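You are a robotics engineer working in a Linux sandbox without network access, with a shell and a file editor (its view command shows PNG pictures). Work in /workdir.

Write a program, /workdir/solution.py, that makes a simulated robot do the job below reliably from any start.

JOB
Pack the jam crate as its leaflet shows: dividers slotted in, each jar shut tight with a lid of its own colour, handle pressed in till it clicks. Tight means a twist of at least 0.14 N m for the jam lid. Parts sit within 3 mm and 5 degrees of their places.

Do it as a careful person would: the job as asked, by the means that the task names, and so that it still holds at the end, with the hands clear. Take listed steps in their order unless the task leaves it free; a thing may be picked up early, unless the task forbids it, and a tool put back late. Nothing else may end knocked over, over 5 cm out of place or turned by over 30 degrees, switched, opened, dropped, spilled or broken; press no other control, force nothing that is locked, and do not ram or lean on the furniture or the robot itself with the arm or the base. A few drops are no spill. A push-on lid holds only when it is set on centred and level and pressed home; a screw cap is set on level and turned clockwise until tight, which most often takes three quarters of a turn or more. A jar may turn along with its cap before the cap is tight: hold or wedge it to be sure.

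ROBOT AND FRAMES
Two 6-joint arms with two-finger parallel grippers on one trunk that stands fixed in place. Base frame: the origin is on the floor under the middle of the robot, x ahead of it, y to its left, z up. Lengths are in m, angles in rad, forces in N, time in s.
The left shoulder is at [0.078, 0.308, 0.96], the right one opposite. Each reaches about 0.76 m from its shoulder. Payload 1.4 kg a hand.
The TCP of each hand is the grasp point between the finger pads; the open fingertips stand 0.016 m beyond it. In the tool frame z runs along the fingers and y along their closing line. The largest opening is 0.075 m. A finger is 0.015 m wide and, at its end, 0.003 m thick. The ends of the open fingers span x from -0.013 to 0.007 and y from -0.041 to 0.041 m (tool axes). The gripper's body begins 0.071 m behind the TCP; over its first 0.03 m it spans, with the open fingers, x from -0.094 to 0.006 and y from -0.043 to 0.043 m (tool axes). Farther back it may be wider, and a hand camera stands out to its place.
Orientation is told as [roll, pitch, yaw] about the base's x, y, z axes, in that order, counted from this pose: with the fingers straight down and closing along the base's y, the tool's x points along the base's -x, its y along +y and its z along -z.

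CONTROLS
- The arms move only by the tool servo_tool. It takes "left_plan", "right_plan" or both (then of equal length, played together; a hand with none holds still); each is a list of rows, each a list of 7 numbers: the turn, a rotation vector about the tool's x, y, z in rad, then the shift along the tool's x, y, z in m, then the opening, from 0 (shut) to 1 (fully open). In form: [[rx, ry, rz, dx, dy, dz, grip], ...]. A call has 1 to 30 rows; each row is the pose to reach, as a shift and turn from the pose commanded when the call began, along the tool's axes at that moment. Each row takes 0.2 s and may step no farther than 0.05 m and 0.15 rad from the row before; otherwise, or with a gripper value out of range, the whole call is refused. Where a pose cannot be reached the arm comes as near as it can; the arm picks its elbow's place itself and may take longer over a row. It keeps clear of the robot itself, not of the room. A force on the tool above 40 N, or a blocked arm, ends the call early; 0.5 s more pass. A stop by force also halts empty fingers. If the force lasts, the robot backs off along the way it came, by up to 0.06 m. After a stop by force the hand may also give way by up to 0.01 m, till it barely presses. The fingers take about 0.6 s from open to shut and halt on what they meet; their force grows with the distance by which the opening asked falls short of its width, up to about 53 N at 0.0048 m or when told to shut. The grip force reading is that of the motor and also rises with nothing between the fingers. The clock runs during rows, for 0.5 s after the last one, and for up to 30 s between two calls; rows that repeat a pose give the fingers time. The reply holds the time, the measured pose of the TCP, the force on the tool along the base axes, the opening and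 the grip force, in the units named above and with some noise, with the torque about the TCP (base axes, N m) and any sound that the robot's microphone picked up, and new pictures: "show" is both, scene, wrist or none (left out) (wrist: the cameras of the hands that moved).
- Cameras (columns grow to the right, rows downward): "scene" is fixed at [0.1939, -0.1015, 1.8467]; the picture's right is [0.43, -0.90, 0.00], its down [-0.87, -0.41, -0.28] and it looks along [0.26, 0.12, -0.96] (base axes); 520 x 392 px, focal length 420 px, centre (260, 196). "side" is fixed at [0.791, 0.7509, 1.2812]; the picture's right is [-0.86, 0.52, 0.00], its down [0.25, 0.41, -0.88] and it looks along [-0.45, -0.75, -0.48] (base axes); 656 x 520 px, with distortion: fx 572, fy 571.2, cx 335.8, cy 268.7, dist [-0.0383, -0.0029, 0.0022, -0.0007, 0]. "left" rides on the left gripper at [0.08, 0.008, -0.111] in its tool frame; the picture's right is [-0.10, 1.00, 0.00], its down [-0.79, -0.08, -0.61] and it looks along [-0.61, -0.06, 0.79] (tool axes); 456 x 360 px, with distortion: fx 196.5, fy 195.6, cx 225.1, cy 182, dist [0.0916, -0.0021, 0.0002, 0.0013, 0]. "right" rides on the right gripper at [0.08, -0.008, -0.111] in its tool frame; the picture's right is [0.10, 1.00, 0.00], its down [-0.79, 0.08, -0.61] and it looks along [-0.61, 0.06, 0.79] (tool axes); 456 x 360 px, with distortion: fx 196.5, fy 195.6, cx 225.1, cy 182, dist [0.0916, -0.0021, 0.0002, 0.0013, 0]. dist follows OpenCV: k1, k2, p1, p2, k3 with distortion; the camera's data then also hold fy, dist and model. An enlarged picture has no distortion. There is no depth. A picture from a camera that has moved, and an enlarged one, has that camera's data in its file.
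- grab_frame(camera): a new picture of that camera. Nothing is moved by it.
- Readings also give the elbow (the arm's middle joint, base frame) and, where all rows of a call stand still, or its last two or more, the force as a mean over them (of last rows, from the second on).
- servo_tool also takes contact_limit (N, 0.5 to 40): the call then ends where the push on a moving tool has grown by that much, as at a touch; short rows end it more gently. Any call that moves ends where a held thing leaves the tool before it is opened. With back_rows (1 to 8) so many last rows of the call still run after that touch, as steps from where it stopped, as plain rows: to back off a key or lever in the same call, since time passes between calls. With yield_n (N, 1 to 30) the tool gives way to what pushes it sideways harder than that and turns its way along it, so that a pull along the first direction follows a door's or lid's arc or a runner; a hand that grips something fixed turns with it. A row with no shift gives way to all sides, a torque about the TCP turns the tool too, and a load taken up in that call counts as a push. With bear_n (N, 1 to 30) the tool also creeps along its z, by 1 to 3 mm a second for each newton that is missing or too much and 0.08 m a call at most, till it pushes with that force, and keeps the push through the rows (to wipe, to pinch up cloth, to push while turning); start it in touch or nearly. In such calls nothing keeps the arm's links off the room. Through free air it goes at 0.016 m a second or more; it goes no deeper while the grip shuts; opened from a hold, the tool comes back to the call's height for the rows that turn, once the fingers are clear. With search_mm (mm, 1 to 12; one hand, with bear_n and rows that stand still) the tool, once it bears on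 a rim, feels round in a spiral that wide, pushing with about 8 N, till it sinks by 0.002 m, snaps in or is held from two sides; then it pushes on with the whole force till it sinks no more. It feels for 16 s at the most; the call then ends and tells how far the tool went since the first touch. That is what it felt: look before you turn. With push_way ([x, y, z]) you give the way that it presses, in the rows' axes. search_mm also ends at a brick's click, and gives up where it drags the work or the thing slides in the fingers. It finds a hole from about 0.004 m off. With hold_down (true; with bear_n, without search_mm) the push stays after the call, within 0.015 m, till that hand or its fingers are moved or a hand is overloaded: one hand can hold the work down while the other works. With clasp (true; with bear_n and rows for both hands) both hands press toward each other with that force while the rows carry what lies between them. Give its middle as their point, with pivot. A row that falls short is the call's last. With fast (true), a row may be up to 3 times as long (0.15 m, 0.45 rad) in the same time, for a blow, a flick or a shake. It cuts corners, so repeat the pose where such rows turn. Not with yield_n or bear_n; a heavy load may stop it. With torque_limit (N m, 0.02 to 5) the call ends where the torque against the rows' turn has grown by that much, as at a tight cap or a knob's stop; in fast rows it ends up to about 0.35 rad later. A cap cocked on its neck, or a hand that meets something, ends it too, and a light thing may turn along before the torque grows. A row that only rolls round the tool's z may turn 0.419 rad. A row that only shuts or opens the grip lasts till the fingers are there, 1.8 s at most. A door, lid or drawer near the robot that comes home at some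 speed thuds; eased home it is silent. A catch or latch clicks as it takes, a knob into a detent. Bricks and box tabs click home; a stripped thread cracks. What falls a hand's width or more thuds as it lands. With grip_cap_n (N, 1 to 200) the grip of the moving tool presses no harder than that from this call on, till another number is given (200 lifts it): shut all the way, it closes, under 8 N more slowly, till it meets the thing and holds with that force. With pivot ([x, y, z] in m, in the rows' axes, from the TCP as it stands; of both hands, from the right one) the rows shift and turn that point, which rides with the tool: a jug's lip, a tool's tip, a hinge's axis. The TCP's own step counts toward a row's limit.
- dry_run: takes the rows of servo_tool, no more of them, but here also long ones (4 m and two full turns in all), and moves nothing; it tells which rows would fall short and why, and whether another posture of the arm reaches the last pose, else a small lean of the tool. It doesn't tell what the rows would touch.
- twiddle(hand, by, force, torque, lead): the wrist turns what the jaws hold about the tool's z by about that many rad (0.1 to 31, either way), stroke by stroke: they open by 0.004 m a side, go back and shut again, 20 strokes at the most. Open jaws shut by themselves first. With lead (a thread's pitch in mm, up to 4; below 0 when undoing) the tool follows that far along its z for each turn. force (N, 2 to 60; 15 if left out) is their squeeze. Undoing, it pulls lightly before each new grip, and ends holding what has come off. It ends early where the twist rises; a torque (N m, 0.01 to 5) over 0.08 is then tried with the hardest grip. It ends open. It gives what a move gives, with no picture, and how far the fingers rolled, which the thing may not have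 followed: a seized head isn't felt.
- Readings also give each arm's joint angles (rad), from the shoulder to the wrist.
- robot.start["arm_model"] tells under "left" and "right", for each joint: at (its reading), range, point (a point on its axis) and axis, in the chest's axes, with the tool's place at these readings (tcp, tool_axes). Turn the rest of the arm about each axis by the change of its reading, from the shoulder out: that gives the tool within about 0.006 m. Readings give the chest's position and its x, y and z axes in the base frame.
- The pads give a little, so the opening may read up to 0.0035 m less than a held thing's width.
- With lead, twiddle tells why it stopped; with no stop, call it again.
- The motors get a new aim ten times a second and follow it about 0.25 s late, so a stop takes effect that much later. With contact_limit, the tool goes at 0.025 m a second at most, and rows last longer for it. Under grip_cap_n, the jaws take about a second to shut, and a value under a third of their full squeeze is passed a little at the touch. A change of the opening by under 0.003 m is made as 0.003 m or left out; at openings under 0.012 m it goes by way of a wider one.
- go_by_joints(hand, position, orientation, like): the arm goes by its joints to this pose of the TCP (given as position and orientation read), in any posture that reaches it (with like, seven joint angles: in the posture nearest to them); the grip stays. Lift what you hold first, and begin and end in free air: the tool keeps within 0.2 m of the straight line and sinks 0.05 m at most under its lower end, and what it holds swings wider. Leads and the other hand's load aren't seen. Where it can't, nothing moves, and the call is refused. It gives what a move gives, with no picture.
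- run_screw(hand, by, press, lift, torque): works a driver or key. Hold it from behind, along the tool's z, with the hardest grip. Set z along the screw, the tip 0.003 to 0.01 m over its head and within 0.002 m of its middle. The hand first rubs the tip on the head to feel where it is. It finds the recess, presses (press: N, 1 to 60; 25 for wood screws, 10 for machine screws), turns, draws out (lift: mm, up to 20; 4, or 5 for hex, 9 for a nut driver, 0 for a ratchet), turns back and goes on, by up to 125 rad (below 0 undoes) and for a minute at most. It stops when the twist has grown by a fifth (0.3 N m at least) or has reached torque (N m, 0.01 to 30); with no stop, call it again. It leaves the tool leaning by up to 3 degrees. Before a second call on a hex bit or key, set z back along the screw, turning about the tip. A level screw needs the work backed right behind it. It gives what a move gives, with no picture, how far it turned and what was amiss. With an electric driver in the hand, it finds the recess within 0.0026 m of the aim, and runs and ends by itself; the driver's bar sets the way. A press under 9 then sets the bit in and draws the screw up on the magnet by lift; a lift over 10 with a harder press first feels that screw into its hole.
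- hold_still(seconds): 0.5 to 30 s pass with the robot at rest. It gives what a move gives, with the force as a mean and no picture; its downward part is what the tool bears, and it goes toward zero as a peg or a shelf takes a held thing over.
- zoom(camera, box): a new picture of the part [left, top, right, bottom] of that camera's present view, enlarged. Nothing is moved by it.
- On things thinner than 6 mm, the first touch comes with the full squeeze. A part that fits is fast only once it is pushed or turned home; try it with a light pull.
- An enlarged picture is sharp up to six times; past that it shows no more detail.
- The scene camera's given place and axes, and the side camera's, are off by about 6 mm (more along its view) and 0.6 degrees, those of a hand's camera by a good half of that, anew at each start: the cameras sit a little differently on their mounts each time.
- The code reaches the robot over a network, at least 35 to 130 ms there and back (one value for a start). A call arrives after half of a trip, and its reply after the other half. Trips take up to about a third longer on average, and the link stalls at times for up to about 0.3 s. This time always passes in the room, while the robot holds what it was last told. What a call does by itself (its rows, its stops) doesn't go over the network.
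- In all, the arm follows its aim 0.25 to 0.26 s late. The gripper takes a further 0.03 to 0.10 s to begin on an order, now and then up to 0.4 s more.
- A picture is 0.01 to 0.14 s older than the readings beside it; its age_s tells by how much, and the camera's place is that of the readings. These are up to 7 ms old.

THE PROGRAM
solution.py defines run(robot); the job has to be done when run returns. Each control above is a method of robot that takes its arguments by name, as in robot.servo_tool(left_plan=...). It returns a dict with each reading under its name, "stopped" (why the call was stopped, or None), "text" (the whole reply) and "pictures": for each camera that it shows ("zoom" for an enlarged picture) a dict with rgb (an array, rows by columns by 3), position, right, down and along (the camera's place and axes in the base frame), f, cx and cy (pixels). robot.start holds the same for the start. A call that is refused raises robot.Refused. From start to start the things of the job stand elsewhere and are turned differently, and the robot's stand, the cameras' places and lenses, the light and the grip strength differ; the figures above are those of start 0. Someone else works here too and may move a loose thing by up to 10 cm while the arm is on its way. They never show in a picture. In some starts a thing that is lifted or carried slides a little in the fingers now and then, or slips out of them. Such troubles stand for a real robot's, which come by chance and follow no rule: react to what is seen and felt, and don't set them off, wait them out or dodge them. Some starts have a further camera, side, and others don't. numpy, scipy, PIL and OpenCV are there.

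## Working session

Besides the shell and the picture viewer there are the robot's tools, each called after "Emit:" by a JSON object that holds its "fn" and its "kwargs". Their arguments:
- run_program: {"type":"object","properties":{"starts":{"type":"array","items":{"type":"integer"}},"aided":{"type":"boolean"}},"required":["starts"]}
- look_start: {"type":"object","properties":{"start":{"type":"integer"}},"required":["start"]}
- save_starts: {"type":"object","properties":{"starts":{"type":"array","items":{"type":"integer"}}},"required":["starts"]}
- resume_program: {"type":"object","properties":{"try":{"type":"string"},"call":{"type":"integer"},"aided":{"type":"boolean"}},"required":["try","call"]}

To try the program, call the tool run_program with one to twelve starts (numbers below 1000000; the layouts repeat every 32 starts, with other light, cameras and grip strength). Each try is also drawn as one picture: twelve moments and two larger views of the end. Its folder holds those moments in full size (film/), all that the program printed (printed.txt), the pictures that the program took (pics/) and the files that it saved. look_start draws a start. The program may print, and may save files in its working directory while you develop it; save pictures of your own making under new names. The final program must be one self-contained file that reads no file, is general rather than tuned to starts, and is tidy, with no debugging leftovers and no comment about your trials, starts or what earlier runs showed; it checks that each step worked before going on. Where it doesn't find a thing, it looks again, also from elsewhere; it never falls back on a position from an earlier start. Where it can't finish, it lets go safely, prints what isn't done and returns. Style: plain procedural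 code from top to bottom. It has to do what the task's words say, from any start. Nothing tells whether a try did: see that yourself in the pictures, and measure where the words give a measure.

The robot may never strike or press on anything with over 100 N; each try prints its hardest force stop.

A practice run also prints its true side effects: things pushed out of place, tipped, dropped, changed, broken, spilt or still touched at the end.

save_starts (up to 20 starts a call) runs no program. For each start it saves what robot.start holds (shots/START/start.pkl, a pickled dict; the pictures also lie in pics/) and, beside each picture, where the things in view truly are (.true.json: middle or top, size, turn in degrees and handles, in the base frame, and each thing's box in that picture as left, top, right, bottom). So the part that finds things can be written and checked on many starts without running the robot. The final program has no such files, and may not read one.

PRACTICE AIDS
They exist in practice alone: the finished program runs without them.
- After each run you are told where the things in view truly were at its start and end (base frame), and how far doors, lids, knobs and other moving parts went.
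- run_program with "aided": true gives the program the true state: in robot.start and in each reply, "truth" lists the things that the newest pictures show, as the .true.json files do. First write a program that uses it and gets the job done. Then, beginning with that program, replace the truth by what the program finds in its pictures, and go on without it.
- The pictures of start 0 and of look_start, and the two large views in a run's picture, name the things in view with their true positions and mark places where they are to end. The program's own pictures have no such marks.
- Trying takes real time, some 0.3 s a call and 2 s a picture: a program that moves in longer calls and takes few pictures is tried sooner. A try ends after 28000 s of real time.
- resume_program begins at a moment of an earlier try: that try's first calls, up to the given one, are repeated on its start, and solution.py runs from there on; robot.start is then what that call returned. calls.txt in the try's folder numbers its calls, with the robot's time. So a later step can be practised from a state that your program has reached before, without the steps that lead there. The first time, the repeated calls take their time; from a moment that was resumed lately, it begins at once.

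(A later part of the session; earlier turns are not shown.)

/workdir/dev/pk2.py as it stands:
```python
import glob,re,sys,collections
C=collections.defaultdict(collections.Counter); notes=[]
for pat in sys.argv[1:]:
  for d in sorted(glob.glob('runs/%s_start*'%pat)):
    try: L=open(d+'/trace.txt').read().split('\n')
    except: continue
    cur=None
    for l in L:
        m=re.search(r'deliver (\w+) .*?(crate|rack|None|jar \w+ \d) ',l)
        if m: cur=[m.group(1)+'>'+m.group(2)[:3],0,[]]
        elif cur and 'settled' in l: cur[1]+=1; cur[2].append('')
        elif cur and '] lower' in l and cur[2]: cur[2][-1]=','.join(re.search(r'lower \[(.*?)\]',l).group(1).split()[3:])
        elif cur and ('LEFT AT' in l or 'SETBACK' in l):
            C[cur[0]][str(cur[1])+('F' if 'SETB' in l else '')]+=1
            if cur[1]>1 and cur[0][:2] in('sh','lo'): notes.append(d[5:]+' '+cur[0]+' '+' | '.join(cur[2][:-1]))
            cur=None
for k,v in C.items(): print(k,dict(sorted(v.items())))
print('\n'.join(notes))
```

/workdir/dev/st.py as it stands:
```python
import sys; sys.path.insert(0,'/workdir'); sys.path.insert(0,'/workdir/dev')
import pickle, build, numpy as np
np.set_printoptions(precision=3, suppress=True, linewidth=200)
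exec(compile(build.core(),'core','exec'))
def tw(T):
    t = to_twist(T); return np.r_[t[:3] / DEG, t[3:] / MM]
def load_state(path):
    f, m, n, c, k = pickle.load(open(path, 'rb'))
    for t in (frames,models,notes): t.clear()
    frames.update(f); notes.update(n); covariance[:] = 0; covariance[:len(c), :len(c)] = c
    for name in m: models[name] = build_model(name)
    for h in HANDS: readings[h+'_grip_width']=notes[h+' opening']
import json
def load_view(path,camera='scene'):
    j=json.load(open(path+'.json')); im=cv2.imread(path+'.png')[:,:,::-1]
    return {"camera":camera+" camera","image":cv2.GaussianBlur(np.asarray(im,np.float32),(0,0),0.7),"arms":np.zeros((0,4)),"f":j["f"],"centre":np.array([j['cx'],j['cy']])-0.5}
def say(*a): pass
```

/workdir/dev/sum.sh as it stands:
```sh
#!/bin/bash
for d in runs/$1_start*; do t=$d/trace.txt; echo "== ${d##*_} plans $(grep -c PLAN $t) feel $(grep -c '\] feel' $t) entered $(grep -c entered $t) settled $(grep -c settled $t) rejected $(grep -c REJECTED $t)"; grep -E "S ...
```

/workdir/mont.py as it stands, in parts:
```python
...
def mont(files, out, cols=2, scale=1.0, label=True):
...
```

Emit:
{"fn": "run_program", "kwargs": {"starts": [268,274,111,1033,199,1036,122,26,301,306,311,313]}}

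```text
start 268: the program ran to its end; ended at 1261 s after 1367 calls; force stops 0; side effects: none; picture: runs/044_start268/film.png
truly, at the start (base frame, m): jam crate middle [0.522, 0.008, 0.76], turned 7.0 degrees; short divider middle [0.537, -0.213, 0.763], turned -1.0 degrees; short divider middle [0.536, -0.253, 0.763], turned -1.0 degrees; long divider middle [0.535, -0.293, 0.763], turned -1.0 degrees; strawberry jam jar middle [0.363, 0.04, 0.773], turned -175.0 degrees; strawberry jam jar middle [0.559, 0.264, 0.773], turned -7.0 degrees; apricot jam jar middle [0.48, 0.133, 0.773], turned -92.0 degrees; apricot jam jar middle [0.385, 0.282, 0.773], turned -83.0 degrees; damson jam jar middle [0.571, 0.177, 0.773], turned -96.0 degrees; damson jam jar middle [0.467, 0.226, 0.773], turned -132.0 degrees; jam lid middle [0.373, -0.056, 0.747], turned -104.0 degrees; jam lid middle [0.351, -0.32, 0.747], turned 146.0 degrees; jam lid middle [0.559, -0.114, 0.747], turned 31.0 degrees; jam lid middle [0.378, -0.138, 0.747], turned -44.0 degrees; jam lid middle [0.337, -0.225, 0.747], turned -1.0 degrees; jam lid middle [0.367, 0.2, 0.747], turned 127.0 degrees
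truly, at the end (base frame, m): jam crate middle [0.442, -0.005, 0.76], turned 3.0 degrees; short divider middle [0.413, -0.007, 0.762], turned 93.0 degrees; short divider middle [0.471, -0.004, 0.762], turned 93.0 degrees; long divider middle [0.442, -0.005, 0.762], turned 3.0 degrees; strawberry jam jar middle [0.388, -0.037, 0.778], turned -177.0 degrees; strawberry jam jar middle [0.385, 0.021, 0.778], turned 3.0 degrees; apricot jam jar middle [0.444, -0.034, 0.778], turned 2.0 degrees; apricot jam jar middle [0.439, 0.024, 0.778], turned 3.0 degrees; damson jam jar middle [0.498, 0.026, 0.778], turned -177.0 degrees; damson jam jar middle [0.5, -0.03, 0.778], turned -178.0 degrees; jam lid middle [0.388, -0.037, 0.808], turned -118.0 degrees; jam lid middle [0.385, 0.021, 0.808], turned -99.0 degrees; jam lid middle [0.439, 0.024, 0.808], turned 153.0 degrees; jam lid middle [0.444, -0.034, 0.808], turned 108.0 degrees; jam lid middle [0.5, -0.03, 0.808], turned 98.0 degrees; jam lid middle [0.498, 0.026, 0.808], turned -133.0 degrees
The crate is packed.

start 274: the program ran to its end; ended at 1188 s after 1273 calls; force stops 0; side effects: none; picture: runs/044_start274/film.png
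truly, at the start (base frame, m): jam crate middle [0.448, 0.008, 0.76], turned -85.0 degrees; short divider middle [0.467, -0.149, 0.763], turned 1.0 degrees; short divider middle [0.467, -0.189, 0.763], turned 1.0 degrees; long divider middle [0.468, -0.229, 0.763], turned 1.0 degrees; strawberry jam jar middle [0.428, 0.281, 0.773], turned -31.0 degrees; strawberry jam jar middle [0.557, 0.213, 0.773], turned -109.0 degrees; apricot jam jar middle [0.458, 0.199, 0.773], turned 82.0 degrees; apricot jam jar middle [0.296, 0.304, 0.773], turned -10.0 degrees; damson jam jar middle [0.603, -0.045, 0.773], turned 122.0 degrees; damson jam jar middle [0.538, 0.31, 0.773], turned -31.0 degrees; jam lid middle [0.287, -0.033, 0.747], turned -90.0 degrees; jam lid middle [0.279, -0.25, 0.747], turned -152.0 degrees; jam lid middle [0.344, 0.165, 0.747], turned -79.0 degrees; jam lid middle [0.286, -0.096, 0.747], turned -65.0 degrees; jam lid middle [0.279, -0.17, 0.747], turned -152.0 degrees; jam lid middle [0.334, 0.091, 0.747], turned 164.0 degrees
truly, at the end (base frame, m): jam crate middle [0.455, 0.013, 0.76], turned -86.0 degrees; short divider middle [0.453, 0.041, 0.762], turned 4.0 degrees; short divider middle [0.456, -0.015, 0.762], turned 3.0 degrees; long divider middle [0.455, 0.013, 0.762], turned 94.0 degrees; strawberry jam jar middle [0.479, 0.071, 0.778], turned 94.0 degrees; strawberry jam jar middle [0.423, 0.068, 0.778], turned -87.0 degrees; apricot jam jar middle [0.484, 0.014, 0.778], turned 94.0 degrees; apricot jam jar middle [0.427, 0.011, 0.778], turned -87.0 degrees; damson jam jar middle [0.431, -0.045, 0.778], turned -87.0 degrees; damson jam jar middle [0.486, -0.041, 0.778], turned -86.0 degrees; jam lid middle [0.479, 0.071, 0.808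], turned 145.0 degrees; jam lid middle [0.423, 0.068, 0.808], turned -80.0 degrees; jam lid middle [0.427, 0.011, 0.808], turned -24.0 degrees; jam lid middle [0.484, 0.014, 0.808], turned 163.0 degrees; jam lid middle [0.486, -0.041, 0.808], turned 26.0 degrees; jam lid middle [0.431, -0.045, 0.808], turned -134.0 degrees
The crate is packed.

start 111: the program ran to its end; ended at 1152 s after 1227 calls; force stops 0; side effects: none; picture: runs/044_start111/film.png
truly, at the start (base frame, m): jam crate middle [0.531, -0.106, 0.76], turned -92.0 degrees; short divider middle [0.519, -0.263, 0.763], turned 8.0 degrees; short divider middle [0.525, -0.302, 0.763], turned 8.0 degrees; long divider middle [0.531, -0.342, 0.763], turned 8.0 degrees; strawberry jam jar middle [0.4, 0.019, 0.773], turned -128.0 degrees; strawberry jam jar middle [0.588, 0.141, 0.773], turned 48.0 degrees; apricot jam jar middle [0.401, 0.13, 0.773], turned -156.0 degrees; apricot jam jar middle [0.322, 0.115, 0.773], turned -165.0 degrees; damson jam jar middle [0.584, 0.061, 0.773], turned 93.0 degrees; damson jam jar middle [0.495, 0.142, 0.773], turned 135.0 degrees; jam lid middle [0.367, -0.253, 0.747], turned 157.0 degrees; jam lid middle [0.347, -0.431, 0.747], turned -2.0 degrees; jam lid middle [0.391, -0.17, 0.747], turned -68.0 degrees; jam lid middle [0.374, -0.09, 0.747], turned 137.0 degrees; jam lid middle [0.348, -0.332, 0.747], turned 0.0 degrees; jam lid middle [0.474, 0.063, 0.747], turned 97.0 degrees
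truly, at the end (base frame, m): jam crate middle [0.492, -0.122, 0.76], turned -93.0 degrees; short divider middle [0.493, -0.094, 0.762], turned -3.0 degrees; short divider middle [0.49, -0.15, 0.762], turned -3.0 degrees; long divider middle [0.491, -0.122, 0.762], turned 87.0 degrees; strawberry jam jar middle [0.524, -0.067, 0.778], turned -94.0 degrees; strawberry jam jar middle [0.468, -0.064, 0.778], turned 86.0 degrees; apricot jam jar middle [0.464, -0.119, 0.778], turned 86.0 degrees; apricot jam jar middle [0.521, -0.123, 0.778], turned 86.0 degrees; damson jam jar middle [0.46, -0.177, 0.778], turned 86.0 degrees; damson jam jar middle [0.517, -0.179, 0.778], turned 86.0 degrees; jam lid middle [0.524, -0.067, 0.808], turned -55.0 degrees; jam lid middle [0.468, -0.064, 0.808], turned -179.0 degrees; jam lid middle [0.464, -0.119, 0.808], turned 116.0 degrees; jam lid middle [0.521, -0.123, 0.808], turned -76.0 degrees; jam lid middle [0.46, -0.177, 0.808], turned 139.0 degrees; jam lid middle [0.517, -0.179, 0.808], turned -118.0 degrees
The crate is packed.

start 1033: the program ran to its end; ended at 1142 s after 1193 calls; force stops 0; side effects: none; picture: runs/044_start1033/film.png
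truly, at the start (base frame, m): jam crate middle [0.515, -0.08, 0.76], turned -90.0 degrees; short divider middle [0.53, -0.228, 0.763], turned 1.0 degrees; short divider middle [0.531, -0.268, 0.763], turned 1.0 degrees; long divider middle [0.532, -0.308, 0.763], turned 1.0 degrees; strawberry jam jar middle [0.319, 0.202, 0.773], turned 112.0 degrees; strawberry jam jar middle [0.505, 0.209, 0.773], turned -57.0 degrees; apricot jam jar middle [0.481, 0.104, 0.773], turned 24.0 degrees; apricot jam jar middle [0.415, 0.22, 0.773], turned -137.0 degrees; damson jam jar middle [0.562, 0.072, 0.773], turned 23.0 degrees; damson jam jar middle [0.348, 0.107, 0.773], turned 167.0 degrees; jam lid middle [0.409, -0.104, 0.747], turned -79.0 degrees; jam lid middle [0.366, -0.387, 0.747], turned -149.0 degrees; jam lid middle [0.334, 0.013, 0.747], turned -39.0 degrees; jam lid middle [0.356, -0.22, 0.747], turned -31.0 degrees; jam lid middle [0.338, -0.291, 0.747], turned -140.0 degrees; jam lid middle [0.337, -0.105, 0.747], turned -120.0 degrees
truly, at the end (base frame, m): jam crate middle [0.464, -0.092, 0.76], turned -92.0 degrees; short divider middle [0.465, -0.063, 0.762], turned -2.0 degrees; short divider middle [0.463, -0.12, 0.762], turned -2.0 degrees; long divider middle [0.464, -0.092, 0.762], turned 88.0 degrees; strawberry jam jar middle [0.438, -0.035, 0.778], turned 88.0 degrees; strawberry jam jar middle [0.494, -0.036, 0.778], turned -93.0 degrees; apricot jam jar middle [0.493, -0.093, 0.778], turned 88.0 degrees; apricot jam jar middle [0.436, -0.091, 0.778], turned -93.0 degrees; damson jam jar middle [0.433, -0.148, 0.778], turned -93.0 degrees; damson jam jar middle [0.491, -0.148, 0.778], turned -92.0 degrees; jam lid middle [0.438, -0.035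, 0.808], turned 31.0 degrees; jam lid middle [0.494, -0.036, 0.808], turned -77.0 degrees; jam lid middle [0.493, -0.093, 0.808], turned 109.0 degrees; jam lid middle [0.436, -0.091, 0.808], turned 146.0 degrees; jam lid middle [0.433, -0.148, 0.808], turned -14.0 degrees; jam lid middle [0.491, -0.148, 0.808], turned 32.0 degrees
The crate is packed.

start 199: the program ran to its end; ended at 1133 s after 1182 calls; force stops 0; side effects: none; picture: runs/044_start199/film.png
truly, at the start (base frame, m): jam crate middle [0.479, -0.01, 0.76], turned 8.0 degrees; short divider middle [0.482, -0.136, 0.763], turned 3.0 degrees; short divider middle [0.484, -0.176, 0.763], turned 3.0 degrees; long divider middle [0.486, -0.216, 0.763], turned 3.0 degrees; strawberry jam jar middle [0.294, 0.281, 0.773], turned -33.0 degrees; strawberry jam jar middle [0.544, 0.304, 0.773], turned -96.0 degrees; apricot jam jar middle [0.405, 0.207, 0.773], turned 66.0 degrees; apricot jam jar middle [0.36, 0.118, 0.773], turned 96.0 degrees; damson jam jar middle [0.556, 0.159, 0.773], turned -81.0 degrees; damson jam jar middle [0.438, 0.301, 0.773], turned -15.0 degrees; jam lid middle [0.55, 0.225, 0.747], turned -180.0 degrees; jam lid middle [0.298, -0.252, 0.747], turned -88.0 degrees; jam lid middle [0.476, 0.111, 0.747], turned 150.0 degrees; jam lid middle [0.297, -0.078, 0.747], turned -23.0 degrees; jam lid middle [0.305, -0.158, 0.747], turned -22.0 degrees; jam lid middle [0.297, 0.031, 0.747], turned -172.0 degrees
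truly, at the end (base frame, m): jam crate middle [0.44, -0.016, 0.76], turned 7.0 degrees; short divider middle [0.412, -0.019, 0.762], turned 96.0 degrees; short divider middle [0.468, -0.012, 0.762], turned 97.0 degrees; long divider middle [0.44, -0.015, 0.762], turned 7.0 degrees; strawberry jam jar middle [0.382, 0.005, 0.778], turned -173.0 degrees; strawberry jam jar middle [0.387, -0.051, 0.778], turned -174.0 degrees; apricot jam jar middle [0.436, 0.013, 0.778], turned 6.0 degrees; apricot jam jar middle [0.445, -0.043, 0.778], turned 6.0 degrees; damson jam jar middle [0.494, 0.02, 0.778], turned 7.0 degrees; damson jam jar middle [0.499, -0.036, 0.778], turned 6.0 degrees; jam lid middle [0.387, -0.051, 0.808], turned -105.0 degrees; jam lid middle [0.382, 0.005, 0.808], turned 31.0 degrees; jam lid middle [0.445, -0.043, 0.808], turned -114.0 degrees; jam lid middle [0.436, 0.013, 0.808], turned -115.0 degrees; jam lid middle [0.494, 0.02, 0.808], turned -172.0 degrees; jam lid middle [0.499, -0.036, 0.808], turned -98.0 degrees
The crate is packed.

start 1036: the program ran to its end; ended at 1195 s after 1260 calls; force stops 0; side effects: none; picture: runs/044_start1036/film.png
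truly, at the start (base frame, m): jam crate middle [0.522, 0.008, 0.76], turned 7.0 degrees; short divider middle [0.537, -0.213, 0.763], turned -1.0 degrees; short divider middle [0.536, -0.253, 0.763], turned -1.0 degrees; long divider middle [0.535, -0.293, 0.763], turned -1.0 degrees; strawberry jam jar middle [0.363, 0.04, 0.773], turned -175.0 degrees; strawberry jam jar middle [0.559, 0.264, 0.773], turned -7.0 degrees; apricot jam jar middle [0.48, 0.133, 0.773], turned -92.0 degrees; apricot jam jar middle [0.385, 0.282, 0.773], turned -83.0 degrees; damson jam jar middle [0.571, 0.177, 0.773], turned -96.0 degrees; damson jam jar middle [0.467, 0.226, 0.773], turned -132.0 degrees; jam lid middle [0.373, -0.056, 0.747], turned -104.0 degrees; jam lid middle [0.351, -0.32, 0.747], turned 146.0 degrees; jam lid middle [0.559, -0.114, 0.747], turned 31.0 degrees; jam lid middle [0.378, -0.138, 0.747], turned -44.0 degrees; jam lid middle [0.337, -0.225, 0.747], turned -1.0 degrees; jam lid middle [0.367, 0.2, 0.747], turned 127.0 degrees
truly, at the end (base frame, m): jam crate middle [0.43, -0.019, 0.76], turned 4.0 degrees; short divider middle [0.401, -0.021, 0.762], turned 94.0 degrees; short divider middle [0.458, -0.017, 0.762], turned 94.0 degrees; long divider middle [0.43, -0.019, 0.762], turned 4.0 degrees; strawberry jam jar middle [0.376, -0.052, 0.778], turned -176.0 degrees; strawberry jam jar middle [0.371, 0.004, 0.778], turned 4.0 degrees; apricot jam jar middle [0.432, -0.047, 0.778], turned 3.0 degrees; apricot jam jar middle [0.429, 0.01, 0.778], turned -176.0 degrees; damson jam jar middle [0.484, 0.014, 0.778], turned -176.0 degrees; damson jam jar middle [0.489, -0.042, 0.778], turned -176.0 degrees; jam lid middle [0.376, -0.052, 0.808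], turned -122.0 degrees; jam lid middle [0.371, 0.004, 0.808], turned -83.0 degrees; jam lid middle [0.429, 0.01, 0.808], turned 155.0 degrees; jam lid middle [0.432, -0.047, 0.808], turned 102.0 degrees; jam lid middle [0.489, -0.042, 0.808], turned 146.0 degrees; jam lid middle [0.484, 0.014, 0.808], turned -169.0 degrees
The crate is packed.

start 122: the program ran to its end; ended at 1219 s after 1245 calls; force stops 0; side effects: none; picture: runs/044_start122/film.png
truly, at the start (base frame, m): jam crate middle [0.404, -0.09, 0.76], turned -89.0 degrees; short divider middle [0.404, -0.245, 0.763], turned -4.0 degrees; short divider middle [0.401, -0.285, 0.763], turned -4.0 degrees; long divider middle [0.398, -0.325, 0.763], turned -4.0 degrees; strawberry jam jar middle [0.289, 0.0, 0.773], turned -104.0 degrees; strawberry jam jar middle [0.462, 0.095, 0.773], turned -61.0 degrees; apricot jam jar middle [0.371, 0.072, 0.773], turned 124.0 degrees; apricot jam jar middle [0.284, 0.112, 0.773], turned 165.0 degrees; damson jam jar middle [0.522, -0.023, 0.773], turned 180.0 degrees; damson jam jar middle [0.405, 0.203, 0.773], turned 105.0 degrees; jam lid middle [0.279, -0.113, 0.747], turned 73.0 degrees; jam lid middle [0.224, -0.301, 0.747], turned 99.0 degrees; jam lid middle [0.226, 0.19, 0.747], turned 29.0 degrees; jam lid middle [0.517, -0.166, 0.747], turned -143.0 degrees; jam lid middle [0.231, -0.191, 0.747], turned 0.0 degrees; jam lid middle [0.206, 0.098, 0.747], turned -104.0 degrees
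truly, at the end (base frame, m): jam crate middle [0.404, -0.086, 0.76], turned -91.0 degrees; short divider middle [0.404, -0.058, 0.762], turned -1.0 degrees; short divider middle [0.404, -0.114, 0.762], turned -1.0 degrees; long divider middle [0.404, -0.086, 0.762], turned 89.0 degrees; strawberry jam jar middle [0.433, -0.031, 0.778], turned -90.0 degrees; strawberry jam jar middle [0.377, -0.028, 0.778], turned 89.0 degrees; apricot jam jar middle [0.376, -0.085, 0.778], turned 89.0 degrees; apricot jam jar middle [0.431, -0.086, 0.778], turned -91.0 degrees; damson jam jar middle [0.432, -0.143, 0.778], turned 89.0 degrees; damson jam jar middle [0.376, -0.142, 0.778], turned 88.0 degrees; jam lid middle [0.433, -0.031, 0.808], turned -150.0 degrees; jam lid middle [0.377, -0.028, 0.808], turned -165.0 degrees; jam lid middle [0.431, -0.086, 0.808], turned -137.0 degrees; jam lid middle [0.376, -0.085, 0.808], turned 36.0 degrees; jam lid middle [0.432, -0.143, 0.808], turned 5.0 degrees; jam lid middle [0.376, -0.142, 0.808], turned 15.0 degrees
The crate is packed.

start 26: the program ran to its end; ended at 1369 s after 1418 calls; force stops 0; side effects: none; picture: runs/044_start26/film.png
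truly, at the start (base frame, m): jam crate middle [0.404, -0.09, 0.76], turned -89.0 degrees; short divider middle [0.404, -0.245, 0.763], turned -4.0 degrees; short divider middle [0.401, -0.285, 0.763], turned -4.0 degrees; long divider middle [0.398, -0.325, 0.763], turned -4.0 degrees; strawberry jam jar middle [0.289, 0.0, 0.773], turned -104.0 degrees; strawberry jam jar middle [0.462, 0.095, 0.773], turned -61.0 degrees; apricot jam jar middle [0.371, 0.072, 0.773], turned 124.0 degrees; apricot jam jar middle [0.284, 0.112, 0.773], turned 165.0 degrees; damson jam jar middle [0.522, -0.023, 0.773], turned 180.0 degrees; damson jam jar middle [0.405, 0.203, 0.773], turned 105.0 degrees; jam lid middle [0.279, -0.113, 0.747], turned 73.0 degrees; jam lid middle [0.224, -0.301, 0.747], turned 99.0 degrees; jam lid middle [0.226, 0.19, 0.747], turned 29.0 degrees; jam lid middle [0.517, -0.166, 0.747], turned -143.0 degrees; jam lid middle [0.231, -0.191, 0.747], turned 0.0 degrees; jam lid middle [0.206, 0.098, 0.747], turned -104.0 degrees
truly, at the end (base frame, m): jam crate middle [0.405, -0.087, 0.76], turned -90.0 degrees; short divider middle [0.405, -0.058, 0.762], turned 0.0 degrees; short divider middle [0.405, -0.115, 0.762], turned 0.0 degrees; long divider middle [0.405, -0.087, 0.762], turned 90.0 degrees; strawberry jam jar middle [0.435, -0.029, 0.778], turned 90.0 degrees; strawberry jam jar middle [0.377, -0.03, 0.778], turned 89.0 degrees; apricot jam jar middle [0.434, -0.087, 0.778], turned -90.0 degrees; apricot jam jar middle [0.378, -0.087, 0.778], turned -90.0 degrees; damson jam jar middle [0.433, -0.144, 0.778], turned 89.0 degrees; damson jam jar middle [0.378, -0.144, 0.778], turned 89.0 degrees; jam lid middle [0.435, -0.029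, 0.808], turned 169.0 degrees; jam lid middle [0.377, -0.03, 0.808], turned -105.0 degrees; jam lid middle [0.434, -0.087, 0.808], turned -144.0 degrees; jam lid middle [0.378, -0.087, 0.808], turned 6.0 degrees; jam lid middle [0.433, -0.144, 0.808], turned 6.0 degrees; jam lid middle [0.378, -0.144, 0.808], turned -23.0 degrees
The crate is packed.

start 301: the program ran to its end; ended at 1297 s after 1374 calls; force stops 0; side effects: none; picture: runs/044_start301/film.png
truly, at the start (base frame, m): jam crate middle [0.625, -0.09, 0.76], turned 92.0 degrees; short divider middle [0.579, -0.248, 0.763], turned 0.0 degrees; short divider middle [0.579, -0.288, 0.763], turned 0.0 degrees; long divider middle [0.579, -0.328, 0.763], turned 0.0 degrees; strawberry jam jar middle [0.479, 0.004, 0.773], turned 24.0 degrees; strawberry jam jar middle [0.387, 0.057, 0.773], turned -139.0 degrees; apricot jam jar middle [0.469, 0.113, 0.773], turned 13.0 degrees; apricot jam jar middle [0.598, 0.108, 0.773], turned -102.0 degrees; damson jam jar middle [0.407, 0.232, 0.773], turned 4.0 degrees; damson jam jar middle [0.517, -0.086, 0.773], turned 177.0 degrees; jam lid middle [0.377, 0.166, 0.747], turned 1.0 degrees; jam lid middle [0.405, -0.347, 0.747], turned -77.0 degrees; jam lid middle [0.357, -0.094, 0.747], turned -81.0 degrees; jam lid middle [0.469, -0.161, 0.747], turned -30.0 degrees; jam lid middle [0.423, -0.267, 0.747], turned 162.0 degrees; jam lid middle [0.426, -0.095, 0.747], turned 80.0 degrees
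truly, at the end (base frame, m): jam crate middle [0.484, -0.12, 0.76], turned 86.0 degrees; short divider middle [0.485, -0.092, 0.762], turned -4.0 degrees; short divider middle [0.482, -0.148, 0.762], turned -3.0 degrees; long divider middle [0.483, -0.12, 0.762], turned 86.0 degrees; strawberry jam jar middle [0.46, -0.061, 0.778], turned -94.0 degrees; strawberry jam jar middle [0.517, -0.064, 0.778], turned 87.0 degrees; apricot jam jar middle [0.513, -0.121, 0.778], turned -94.0 degrees; apricot jam jar middle [0.456, -0.117, 0.778], turned -94.0 degrees; damson jam jar middle [0.452, -0.175, 0.778], turned -94.0 degrees; damson jam jar middle [0.509, -0.177, 0.778], turned -94.0 degrees; jam lid middle [0.517, -0.064, 0.808], turned 88.0 degrees; jam lid middle [0.46, -0.061, 0.808], turned 32.0 degrees; jam lid middle [0.456, -0.117, 0.808], turned 65.0 degrees; jam lid middle [0.513, -0.121, 0.808], turned 116.0 degrees; jam lid middle [0.509, -0.177, 0.808], turned -59.0 degrees; jam lid middle [0.452, -0.175, 0.808], turned -149.0 degrees
The crate is packed.

start 306: the program ran to its end; ended at 1188 s after 1166 calls; force stops 0; side effects: none; picture: runs/044_start306/film.png
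truly, at the start (base frame, m): jam crate middle [0.448, 0.008, 0.76], turned -85.0 degrees; short divider middle [0.467, -0.149, 0.763], turned 1.0 degrees; short divider middle [0.467, -0.189, 0.763], turned 1.0 degrees; long divider middle [0.468, -0.229, 0.763], turned 1.0 degrees; strawberry jam jar middle [0.428, 0.281, 0.773], turned -31.0 degrees; strawberry jam jar middle [0.557, 0.213, 0.773], turned -109.0 degrees; apricot jam jar middle [0.458, 0.199, 0.773], turned 82.0 degrees; apricot jam jar middle [0.296, 0.304, 0.773], turned -10.0 degrees; damson jam jar middle [0.603, -0.045, 0.773], turned 122.0 degrees; damson jam jar middle [0.538, 0.31, 0.773], turned -31.0 degrees; jam lid middle [0.287, -0.033, 0.747], turned -90.0 degrees; jam lid middle [0.279, -0.25, 0.747], turned -152.0 degrees; jam lid middle [0.344, 0.165, 0.747], turned -79.0 degrees; jam lid middle [0.286, -0.096, 0.747], turned -65.0 degrees; jam lid middle [0.279, -0.17, 0.747], turned -152.0 degrees; jam lid middle [0.334, 0.091, 0.747], turned 164.0 degrees
truly, at the end (base frame, m): jam crate middle [0.451, 0.01, 0.76], turned -86.0 degrees; short divider middle [0.45, 0.038, 0.762], turned 4.0 degrees; short divider middle [0.453, -0.018, 0.762], turned 3.0 degrees; long divider middle [0.452, 0.01, 0.762], turned 94.0 degrees; strawberry jam jar middle [0.475, 0.068, 0.778], turned 94.0 degrees; strawberry jam jar middle [0.421, 0.065, 0.778], turned -87.0 degrees; apricot jam jar middle [0.48, 0.012, 0.778], turned 93.0 degrees; apricot jam jar middle [0.424, 0.008, 0.778], turned -86.0 degrees; damson jam jar middle [0.426, -0.047, 0.778], turned 93.0 degrees; damson jam jar middle [0.484, -0.044, 0.778], turned -87.0 degrees; jam lid middle [0.475, 0.068, 0.808],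 turned -35.0 degrees; jam lid middle [0.421, 0.065, 0.808], turned -111.0 degrees; jam lid middle [0.424, 0.008, 0.808], turned -38.0 degrees; jam lid middle [0.48, 0.012, 0.808], turned 155.0 degrees; jam lid middle [0.426, -0.047, 0.808], turned 0.0 degrees; jam lid middle [0.484, -0.044, 0.808], turned -118.0 degrees
The crate is packed.

start 311: the program ran to its end; ended at 1140 s after 1225 calls; force stops 1, the hardest at 40 N; side effects: none; picture: runs/044_start311/film.png
truly, at the start (base frame, m): jam crate middle [0.515, -0.03, 0.76], turned -90.0 degrees; short divider middle [0.525, -0.181, 0.763], turned 0.0 degrees; short divider middle [0.525, -0.221, 0.763], turned 0.0 degrees; long divider middle [0.525, -0.261, 0.763], turned 0.0 degrees; strawberry jam jar middle [0.354, 0.158, 0.773], turned -97.0 degrees; strawberry jam jar middle [0.631, -0.107, 0.773], turned 90.0 degrees; apricot jam jar middle [0.571, 0.134, 0.773], turned -154.0 degrees; apricot jam jar middle [0.439, 0.233, 0.773], turned -168.0 degrees; damson jam jar middle [0.579, 0.226, 0.773], turned -51.0 degrees; damson jam jar middle [0.486, 0.137, 0.773], turned 135.0 degrees; jam lid middle [0.394, 0.08, 0.747], turned 151.0 degrees; jam lid middle [0.319, -0.178, 0.747], turned 4.0 degrees; jam lid middle [0.325, 0.27, 0.747], turned -45.0 degrees; jam lid middle [0.362, -0.026, 0.747], turned -141.0 degrees; jam lid middle [0.373, -0.269, 0.747], turned 105.0 degrees; jam lid middle [0.308, 0.064, 0.747], turned -11.0 degrees
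truly, at the end (base frame, m): jam crate middle [0.457, -0.046, 0.76], turned -95.0 degrees; short divider middle [0.459, -0.017, 0.762], turned -5.0 degrees; short divider middle [0.454, -0.074, 0.762], turned -5.0 degrees; long divider middle [0.457, -0.046, 0.762], turned 85.0 degrees; strawberry jam jar middle [0.491, 0.007, 0.778], turned -95.0 degrees; strawberry jam jar middle [0.433, 0.012, 0.778], turned 85.0 degrees; apricot jam jar middle [0.428, -0.044, 0.778], turned 84.0 degrees; apricot jam jar middle [0.486, -0.047, 0.778], turned 84.0 degrees; damson jam jar middle [0.424, -0.099, 0.778], turned -96.0 degrees; damson jam jar middle [0.481, -0.104, 0.778], turned 85.0 degrees; jam lid middle [0.433, 0.012, 0.808], turned 168.0 degrees; jam lid middle [0.491, 0.007, 0.808], turned -160.0 degrees; jam lid middle [0.428, -0.044, 0.808], turned -50.0 degrees; jam lid middle [0.486, -0.047, 0.808], turned 49.0 degrees; jam lid middle [0.481, -0.104, 0.808], turned -161.0 degrees; jam lid middle [0.424, -0.099, 0.808], turned 58.0 degrees
The crate is packed.

start 313: the program ran to its end; ended at 1141 s after 1195 calls; force stops 0; side effects: none; picture: runs/044_start313/film.png
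truly, at the start (base frame, m): jam crate middle [0.58, -0.022, 0.76], turned -170.0 degrees; short divider middle [0.578, -0.182, 0.763], turned 0.0 degrees; short divider middle [0.578, -0.222, 0.763], turned 0.0 degrees; long divider middle [0.578, -0.262, 0.763], turned 0.0 degrees; strawberry jam jar middle [0.382, 0.062, 0.773], turned -80.0 degrees; strawberry jam jar middle [0.482, 0.299, 0.773], turned 79.0 degrees; apricot jam jar middle [0.53, 0.133, 0.773], turned -92.0 degrees; apricot jam jar middle [0.435, 0.22, 0.773], turned -86.0 degrees; damson jam jar middle [0.617, 0.156, 0.773], turned -159.0 degrees; damson jam jar middle [0.58, 0.252, 0.773], turned -65.0 degrees; jam lid middle [0.368, 0.198, 0.747], turned 117.0 degrees; jam lid middle [0.406, -0.318, 0.747], turned -103.0 degrees; jam lid middle [0.461, 0.128, 0.747], turned 88.0 degrees; jam lid middle [0.432, -0.133, 0.747], turned 89.0 degrees; jam lid middle [0.402, -0.218, 0.747], turned 106.0 degrees; jam lid middle [0.427, -0.075, 0.747], turned -6.0 degrees
truly, at the end (base frame, m): jam crate middle [0.45, -0.094, 0.76], turned -172.0 degrees; short divider middle [0.423, -0.098, 0.762], turned 98.0 degrees; short divider middle [0.479, -0.09, 0.762], turned 98.0 degrees; long divider middle [0.45, -0.094, 0.762], turned 8.0 degrees; strawberry jam jar middle [0.399, -0.13, 0.778], turned -173.0 degrees; strawberry jam jar middle [0.39, -0.074, 0.778], turned 8.0 degrees; apricot jam jar middle [0.455, -0.122, 0.778], turned -172.0 degrees; apricot jam jar middle [0.448, -0.066, 0.778], turned -172.0 degrees; damson jam jar middle [0.509, -0.114, 0.778], turned -172.0 degrees; damson jam jar middle [0.502, -0.058, 0.778], turned -172.0 degrees; jam lid middle [0.399, -0.13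, 0.808], turned -168.0 degrees; jam lid middle [0.39, -0.074, 0.808], turned -5.0 degrees; jam lid middle [0.448, -0.066, 0.808], turned 172.0 degrees; jam lid middle [0.455, -0.122, 0.808], turned -129.0 degrees; jam lid middle [0.502, -0.058, 0.808], turned -95.0 degrees; jam lid middle [0.509, -0.114, 0.808], turned 92.0 degrees
The crate is packed.
```

```bash
cd /workdir; cp -r src bak/src_044; bash dev/sum.sh 044; python3 dev/pk2.py 044
```

```text
== start1033 plans 18 feel 4 entered 2 settled 17 rejected 0
[334 306s] entered [-0.   0.1 -0.1  0.5  0.3 27.5]; [457 427s] entered [ 0.1 -0.   0.1  1.9  0.6 27.1]; 
== start1036 plans 19 feel 17 entered 0 settled 17 rejected 2
[116 126s] SLIPPED crate; [751 707s] SLIPPED lid purple 1; [990 933s] SLIPPED lid purple 2; 
== start111 plans 17 feel 7 entered 3 settled 18 rejected 0
[132 131s] SLIPPED short divider 1; [459 436s] SLIPPED jar purple 1; [733 691s] entered [-0.2 -0.   0.3  0.6  0.1  3.9]; [842 793s] entered [-0.3  0.3 -0.3  0.8 -0.8  4.5]; [947 892s] entered [-0.4  0.1 -0.   1.7 -1.1  4.9]; 
== start122 plans 20 feel 3 entered 1 settled 17 rejected 3
[466 443s] SETBACK 29; [475 450s] LOST lid red 1; [513 484s] entered [-0.4 -0.  -0.3  0.1 -0.7  4.1]; [929 907s] SLIPPED lid purple 2; 
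== start199 plans 17 feel 0 entered 0 settled 16 rejected 0

== start26 plans 24 feel 0 entered 0 settled 16 rejected 5
[214 196s] SETBACK 29; [220 202s] LOST jar red 1; [330 304s] SETBACK 29; [330 304s] DROPPED jar red 1; [412 382s] SETBACK 25; [425 390s] LOST tipped red 1; [582 552s] SETBACK 29; [582 552s] DROPPED jar purple 2; 
== start268 plans 20 feel 6 entered 4 settled 22 rejected 0
[262 232s] entered [-0.1 -0.1  0.1 -0.8  0.1 29.3]; [432 381s] entered [ 0.1 -0.  -0.3 -0.   2.  26.1]; [495 438s] SETBACK 29; [497 440s] DROPPED jar orange 1; [702 614s] entered [-0.4  0.5  0.1  0.1  0.   5.7]; [916 822s] entered [ 0.1  0.
1 -0.1  0.3  0.4  4.2]; 
== start274 plans 19 feel 34 entered 0 settled 18 rejected 4
[382 342s] SETBACK 29; [384 344s] DROPPED jar purple 1; [520 457s] SETBACK 29; [534 470s] SLIPPED jar purple 2; [794 724s] SETBACK 29; [799 732s] LOST lid purple 1; [1023 946s] SLIPPED lid orange 2; 
== start301 plans 21 feel 17 entered 0 settled 19 rejected 6
[505 488s] SLIPPED jar orange 1; 
== start306 plans 16 feel 0 entered 0 settled 16 rejected 0
[696 696s] SLIPPED lid orange 1; 
== start311 plans 18 feel 11 entered 4 settled 16 rejected 0
[241 223s] SETBACK 29; [288 258s] entered [ 0.2 -0.   0.1  0.5  0.9 29.6]; [328 293s] entered [-0.4 -0.2  0.1 -1.2 -0.3 24.8]; [971 903s] entered [-0.2  0.2 -0.2 -2.1 -0.1  9.6]; [977 908s] entered [ 0.1 -0.6 -0.3  0.3  0.2  3. ]; [1182 109
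9s] SLIPPED handle; 
== start313 plans 19 feel 3 entered 1 settled 16 rejected 0
[451 424s] SLIPPED jar purple 1; [669 623s] entered [-0.   0.2 -0.3  0.5  0.3  3.5]; [762 710s] SLIPPED lid orange 2; 
short>cra {'1': 20, '2': 3, '6': 1}
long>cra {'1': 10, '2': 2}
jar>cra {'0F': 3, '1': 71, '2': 1, '2F': 1}
lid>jar {'1': 71, '2': 1}
handle>cra {'1': 10, '2': 2}
tipped>Non {'0F': 1}
044_start1033 short>cra 1.,0.2,33.1
044_start111 long>cra -0.1,-0.4,31.3
044_start122 long>cra -0.1,-0.3,33.
044_start268 short>cra 0.8,-0.5,37.6 | 0.7,-0.3,31.5 | -0.1,0.2,33.8 | 1.3,0.3,31.2 | 1.3,-0.4,32.4
044_start268 short>cra 0.3,-0.5,32.1
044_start301 short>cra -0.,0.2,31.7
```

```bash
cd /workdir; cat mont.py; ls runs/044_start311/film | head -20
```

```text
import sys, cv2, numpy as np
def mont(files, out, cols=2, scale=1.0, label=True):
    ims=[cv2.imread(f) if isinstance(f,str) else f for f in files]
    h=max(i.shape[0] for i in ims); w=max(i.shape[1] for i in ims)
    rows=(len(ims)+cols-1)//cols
    M=np.zeros((rows*h,cols*w,3),np.uint8)
    for k,i in enumerate(ims):
        r,c=divmod(k,cols); M[r*h:r*h+i.shape[0],c*w:c*w+i.shape[1]]=i
        if label and isinstance(files[k],str):
            cv2.putText(M,'/'.join(files[k].split('/')[-3:]).replace('/pics','').replace('.png',''),(c*w+2,r*h+12),0,0.4,(0,255,255),1)
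    if scale!=1: M=cv2.resize(M,None,fx=scale,fy=scale,interpolation=cv2.INTER_AREA if scale<1 else cv2.INTER_CUBIC)
    cv2.imwrite(out,M)
if __name__=='__main__':
    mont(sys.argv[4:],sys.argv[1],int(sys.argv[2]),float(sys.argv[3]))
00_0s.png
01_41s.png
02_98s.png
03_137s.png
04_192s.png
05_268s.png
06_409s.png
07_564s.png
08_698s.png
09_815s.png
10_1003s.png
11_1140s.png
```

```bash
cd /workdir; grep -n -i -B12 -A25 "force" runs/044_start311/trace.txt | cut -c1-220 | head -80
```

```text
178-[220 197s] down [-0.  -0.3 -0.2  0.7 -0.3 -0. ] [1.0, -0.2, 10.3]
179-[227 206s] fit right crate q 0.73 n 400 moved [-0.2 -0.1 -0.2 -0.9 -0.4 -0.7] other 0.74 
180-[228 206s] fit right long divider q 0.78 n 92 moved [ 0.1 -0.1  0.   0.2 -0.8  0.8] other 0.80 
181-[228 206s] LEFT AT long divider [ 0.1 -0.   0.   0.1 -0.4  0.3]
182-[228 206s] checkpoint
183-[228 206s] PLAN jar red 1 -> crate left cost 0.2 pitch 15 [-57.   28.7]
184-[231 216s] bare {}
185-[232 216s] fit scene crate q 0.72 n 673 moved [-0.1 -0.  -0.1 -1.1  1.5 -0.4] other 0.73 
186-[233 216s] fit left  jar red 1 q 0.78 n 187 moved [ 0.2 -0.5  0.3  1.5  1.5 -0.2] other 0.78 
187-[235 218s] fit left  jar red 1 q 0.71 n 185 moved [ 0.1  0.1  0.2 -0.3  0.3 -0.1]  
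188-[239 221s] fit left  jar red 1 q 0.66 n 181 moved [ 0.   0.1  0.1 -0.1  0.3  0.5]  
189-[239 221s] before close [-0.2  0.1  0.   0.5 -0.1  1.8]
190:[240 221s]    call servo_tool {} F [0.0, -0.4, 1.3] M [0.02, 0.0, -0.02] w 0.048 stopped in row 1 (left hand): the force on the tool passed its limit at 40  []
191-[240 222s] width 0.048
192-[241 223s] SETBACK 29
193-[244 228s] fit scene crate q 0.72 n 674 moved [-0.  -0.  -0.1 -0.8  1.2 -0.4] other 0.73 
194-[245 228s] fit scene rack q 0.78 n 673 moved [-0.3 -0.1  0.2 -0.6 -3.2  1.7] other 0.78 
195-[246 228s] fit scene jar red 1 q 0.76 n 208 moved [-0.2 -0.2  0.1 -0.3 -0.5  0.6] other 0.76 
196-[247 228s] fit scene jar orange 1 q 0.82 n 197 moved [ 0.1 -0.   0.  -0.3 -0.2  0.7] other 0.82 
197-[248 228s] fit scene jar orange 2 q 0.80 n 205 moved [ 0.2 -0.1  0.  -0.7 -0.1  1.5] other 0.80 
198-[249 228s] fit scene jar purple 1 q 0.71 n 206 moved [-0.1 -0.   0.1  0.1 -0.6 -1.1] other 0.71 
199-[250 228s] fit scene jar purple 2 q 0.74 n 203 moved [-0.1  0.  -0.   0.2 -1.2 -1.7] other 0.73 
200-[251 228s] fit scene jar red 2 q 0.75 n 206 moved [-0.2 -0.1  0.   0.1 -0.2 -0.2] other 0.75 
201-[252 228s] fit scene lid purple 1 q 0.37 n 84 moved [-0.3  0.2 -0.  -1.  -0.1  5. ] other 0.37 
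202-[253 228s] fit scene lid orange 1 q 0.77 n 84 moved [ 0.8  0.6  0.  -0.9 -2.5  5.3] other 0.77 
203-[254 228s] fit scene lid purple 2 q 0.52 n 84 moved [-0.7  0.6  0.  -0.4 -0.6  1.6] other 0.52 
204-[255 228s] fit scene lid red 1 q 0.67 n 84 moved [-0.5  0.4 -0.  -0.7 -1.2  3.2] other 0.68 
205-[256 228s] fit scene lid orange 2 q 0.76 n 84 moved [-0.1  0.3 -0.  -1.1 -1.3  5.6] other 0.76 
206-[257 228s] fit scene lid red 2 q 0.59 n 84 moved [-0.4  0.6  0.  -0.   0.  -0.8] other 0.59 
207-[258 228s] checkpoint
208-[258 228s] PLAN jar red 1 -> crate left cost 0.3 pitch 15 [-57.   28.7]
209-[260 237s] bare {}
210-[261 237s] fit scene crate q 0.73 n 674 moved [-0.   0.  -0.1 -0.8  1.1 -1. ] other 0.73 
211-[262 237s] fit left  jar red 1 q 0.76 n 190 moved [ 0.1 -0.1  0.1  0.7 -0.7  0.2] other 0.77 
212-[264 239s] fit left  jar red 1 q 0.74 n 187 moved [-0.1 -0.   0.   0.2 -0.2 -0.2]  
213-[266 240s] fit left  jar red 1 q 0.74 n 182 moved [-0.  -0.  -0.1  0.4  0.  -0.1]  
214-[266 240s] before close [ 0.1  0.   0.2 -0.4 -1.1  0.5]
215-[267 242s] width 0.0336
```

```bash
cd /workdir; python3 - <<'E'
import glob,cv2
from mont import mont
fs=[glob.glob(d+'/film/11_*.png')[0] for d in sorted(glob.glob('runs/044_start*'))]
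print(cv2.imread(fs[0]).shape)
mont(fs,'v/end044.png',4,0.75)
E
```

```text
(400, 640, 3)
```

View /workdir/v/end044.png

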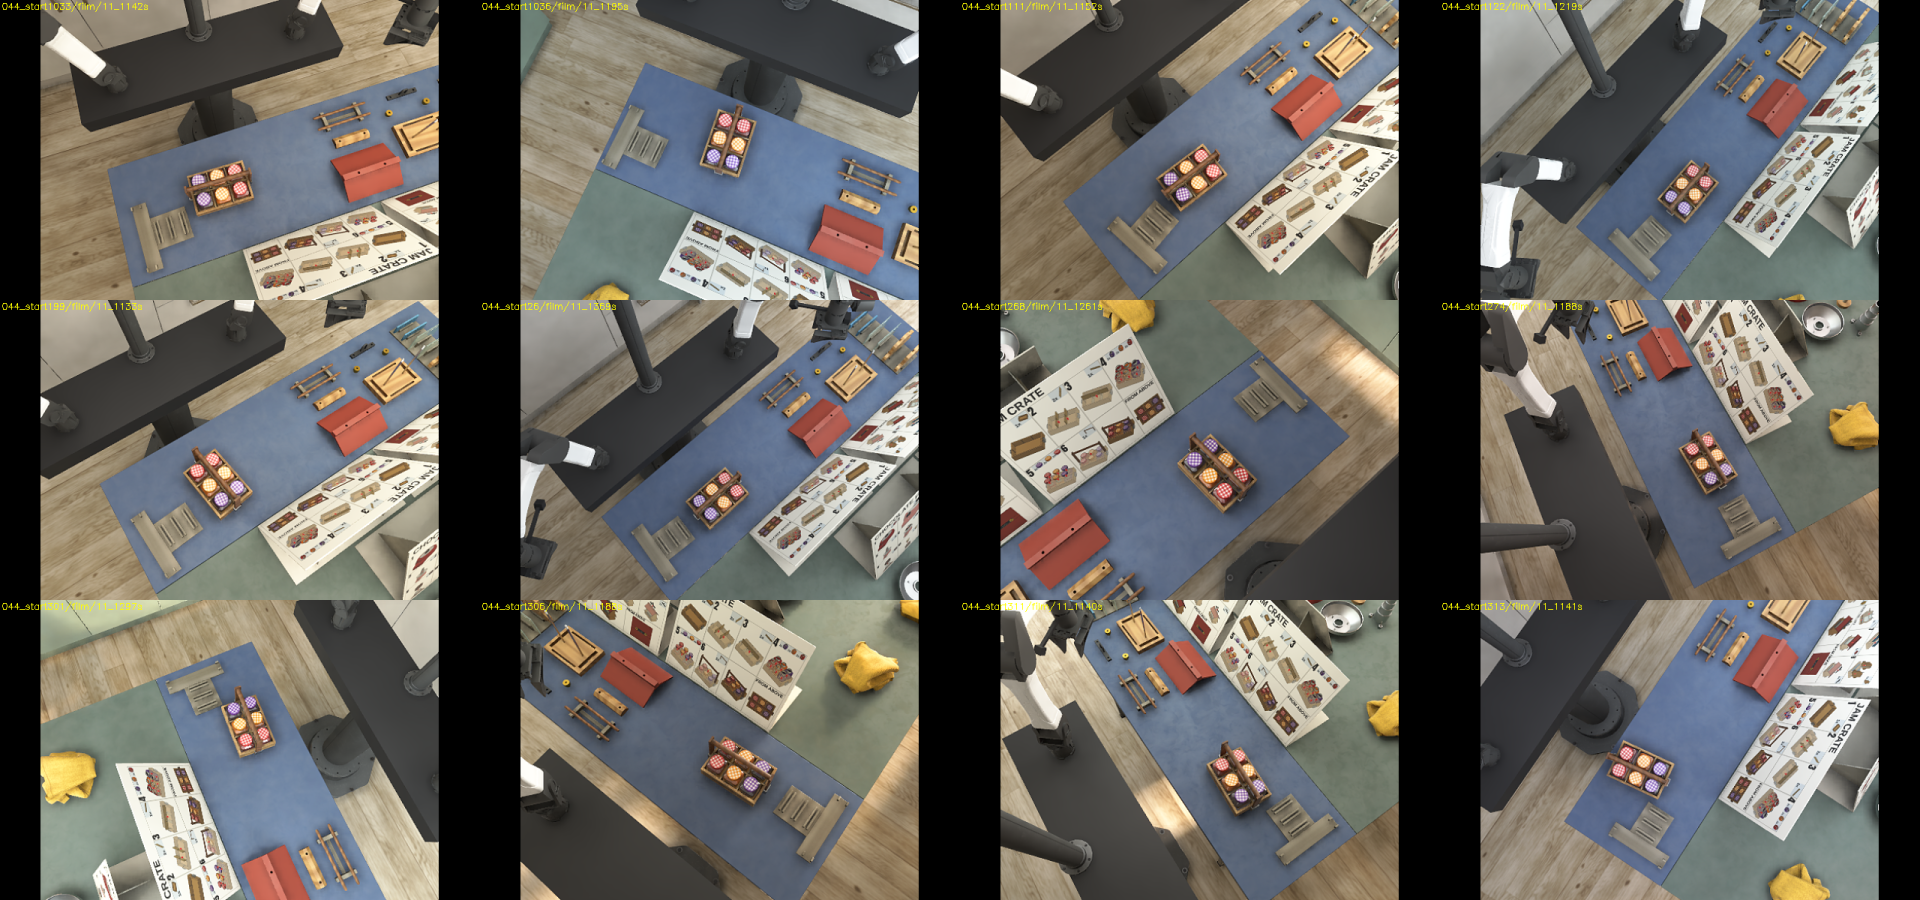

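```bash
cd /workdir; grep -n -E "^(23[7-9]|24[0-3])\b" runs/044_start311/calls.txt | cut -c1-400; sed -n 236,244p runs/044_start311/calls.txt | cut -c1-400; python3 mont.py v/a.png 3 0.7 runs/044_start311/raw0235.jpg runs/044_start311/raw0239.jpg runs/044_start311/raw0266.jpg
```

```text
237:237 220.1 s servo_tool
238:238 220.8 s servo_tool
239:239 220.9 s zoom
240:240 221.7 s servo_tool
241:241 222.6 s servo_tool
242:242 223.8 s servo_tool
243:243 228.0 s servo_tool
236 219.3 s servo_tool
237 220.1 s servo_tool
238 220.8 s servo_tool
239 220.9 s zoom
240 221.7 s servo_tool
241 222.6 s servo_tool
242 223.8 s servo_tool
243 228.0 s servo_tool
244 228.0 s zoom
```

View /workdir/v/a.png

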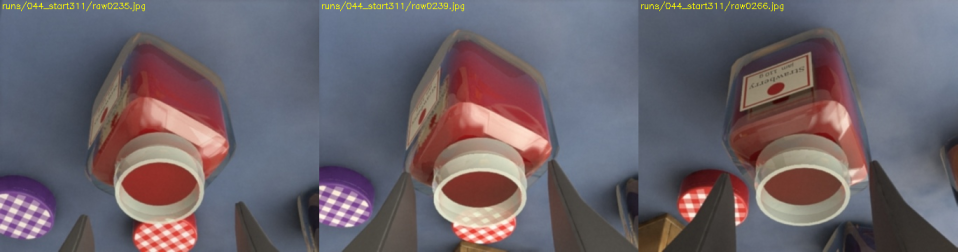

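```bash
cd /workdir; grep -h -A1 "before close" runs/04[04]_start*/trace.txt | grep -B1 "width 0.03[2-4]" | grep "before close" | sed -E 's/.*\[(.*)\]$/\1/' | awk '{print $6}' | sort -n | awk '{a[NR]=$1} END {print NR, a[1], a[int(NR*.05)], a[int(NR*.25)], a[int(NR*.5)], a[int(NR*.75)], a[int(NR*.95)], a[NR]}'; grep -h "width" runs/04[04]_start*/trace.txt | awk '{print $NF}' | awk '{printf "%.0f\n", $1*1000}' | sort -n | uniq -c; cat dev/spin.py
```

```text
156 -3. -1. -0.2 0.4 1.1 2.3 3.5
     72 3
     18 8
      3 12
     23 13
      7 33
    149 34
     31 38
    571 39
      1 48
      2 50
exec(open('/workdir/dev/st.py').read())
import glob
rows=[]
for d in sorted(glob.glob('runs/03[1349]_start*')):
    try: F=pickle.load(open(d+'/fits.pkl','rb'))
    except Exception: continue
    def rel(f):
        h=kind_of(f['camera']); T=inverse(f['placed'])@f['others'][h]   # hand in jar frame
        return np.arctan2(-T[0,1],T[1,1])/DEG, np.arcsin(-T[2,0])/DEG, T
    last={}
    for i,f in enumerate(F):
        if kind_of(f['name'])!='jar' or f['camera'].startswith('scene') or f['q']<.33: continue
        if f['parent'] is None: last[f['name']]=f
        elif f['parent'] in HANDS and f['name'] in last:
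            b=last.pop(f['name']); held=[]
            for g in F[i:i+14]:
                if g['name']==f['name']:
                    if g['parent'] not in HANDS: break
                    held.append(g)
            y0,p0,T0=rel(b); y1,p1,_=rel(held[-1]); ya=rel(held[0])[0]
            pad=carry(T0,PAD)
            rows.append((d[5:],b['n'],f['name'],y0,wrap(ya-y0,90),wrap(y1-y0,90),p0,held[-1]['q'],(inverse(T0)@np.eye(4))[1,3]/MM,carry(T0,TIP_CORNERS)[:,2].min()/MM,f['width'][f['parent']]/MM))
pickle.dump(rows,open('/tmp/spin.pkl','wb'))
im=np.full((420,1000,3),255,np.uint8)
for k in range(0,91,15): cv2.line(im,(50+k*10,0),(50+k*10,420),(220,220,220)); cv2.putText(im,str(k),(45+k*10,415),0,.4,(0,0,0))
for k in range(-20,21,10): cv2.line(im,(0,210-k*8),(1000,210-k*8),(220,220,220)); cv2.putText(im,str(k),(0,210-k*8),0,.4,(0,0,0))
for r in rows:
    c=(200,0,0) if r[6]<17 else (0,160,0) if r[6]<27 else (0,0,220)
    cv2.circle(im,(int(50+(r[3]%90)*10),int(210-r[5]*8)),3,c,-1)
cv2.imwrite('v/a.png',im); print(len(rows))
for r in rows:
    if abs(r[5])>6: print(r[0],r[1],r[2],'yaw %.0f first %.0f spin %.0f pitch %.0f q %.2f off %.1f tip %.1f w %.1f'%(r[3]%90,*r[4:]))
```

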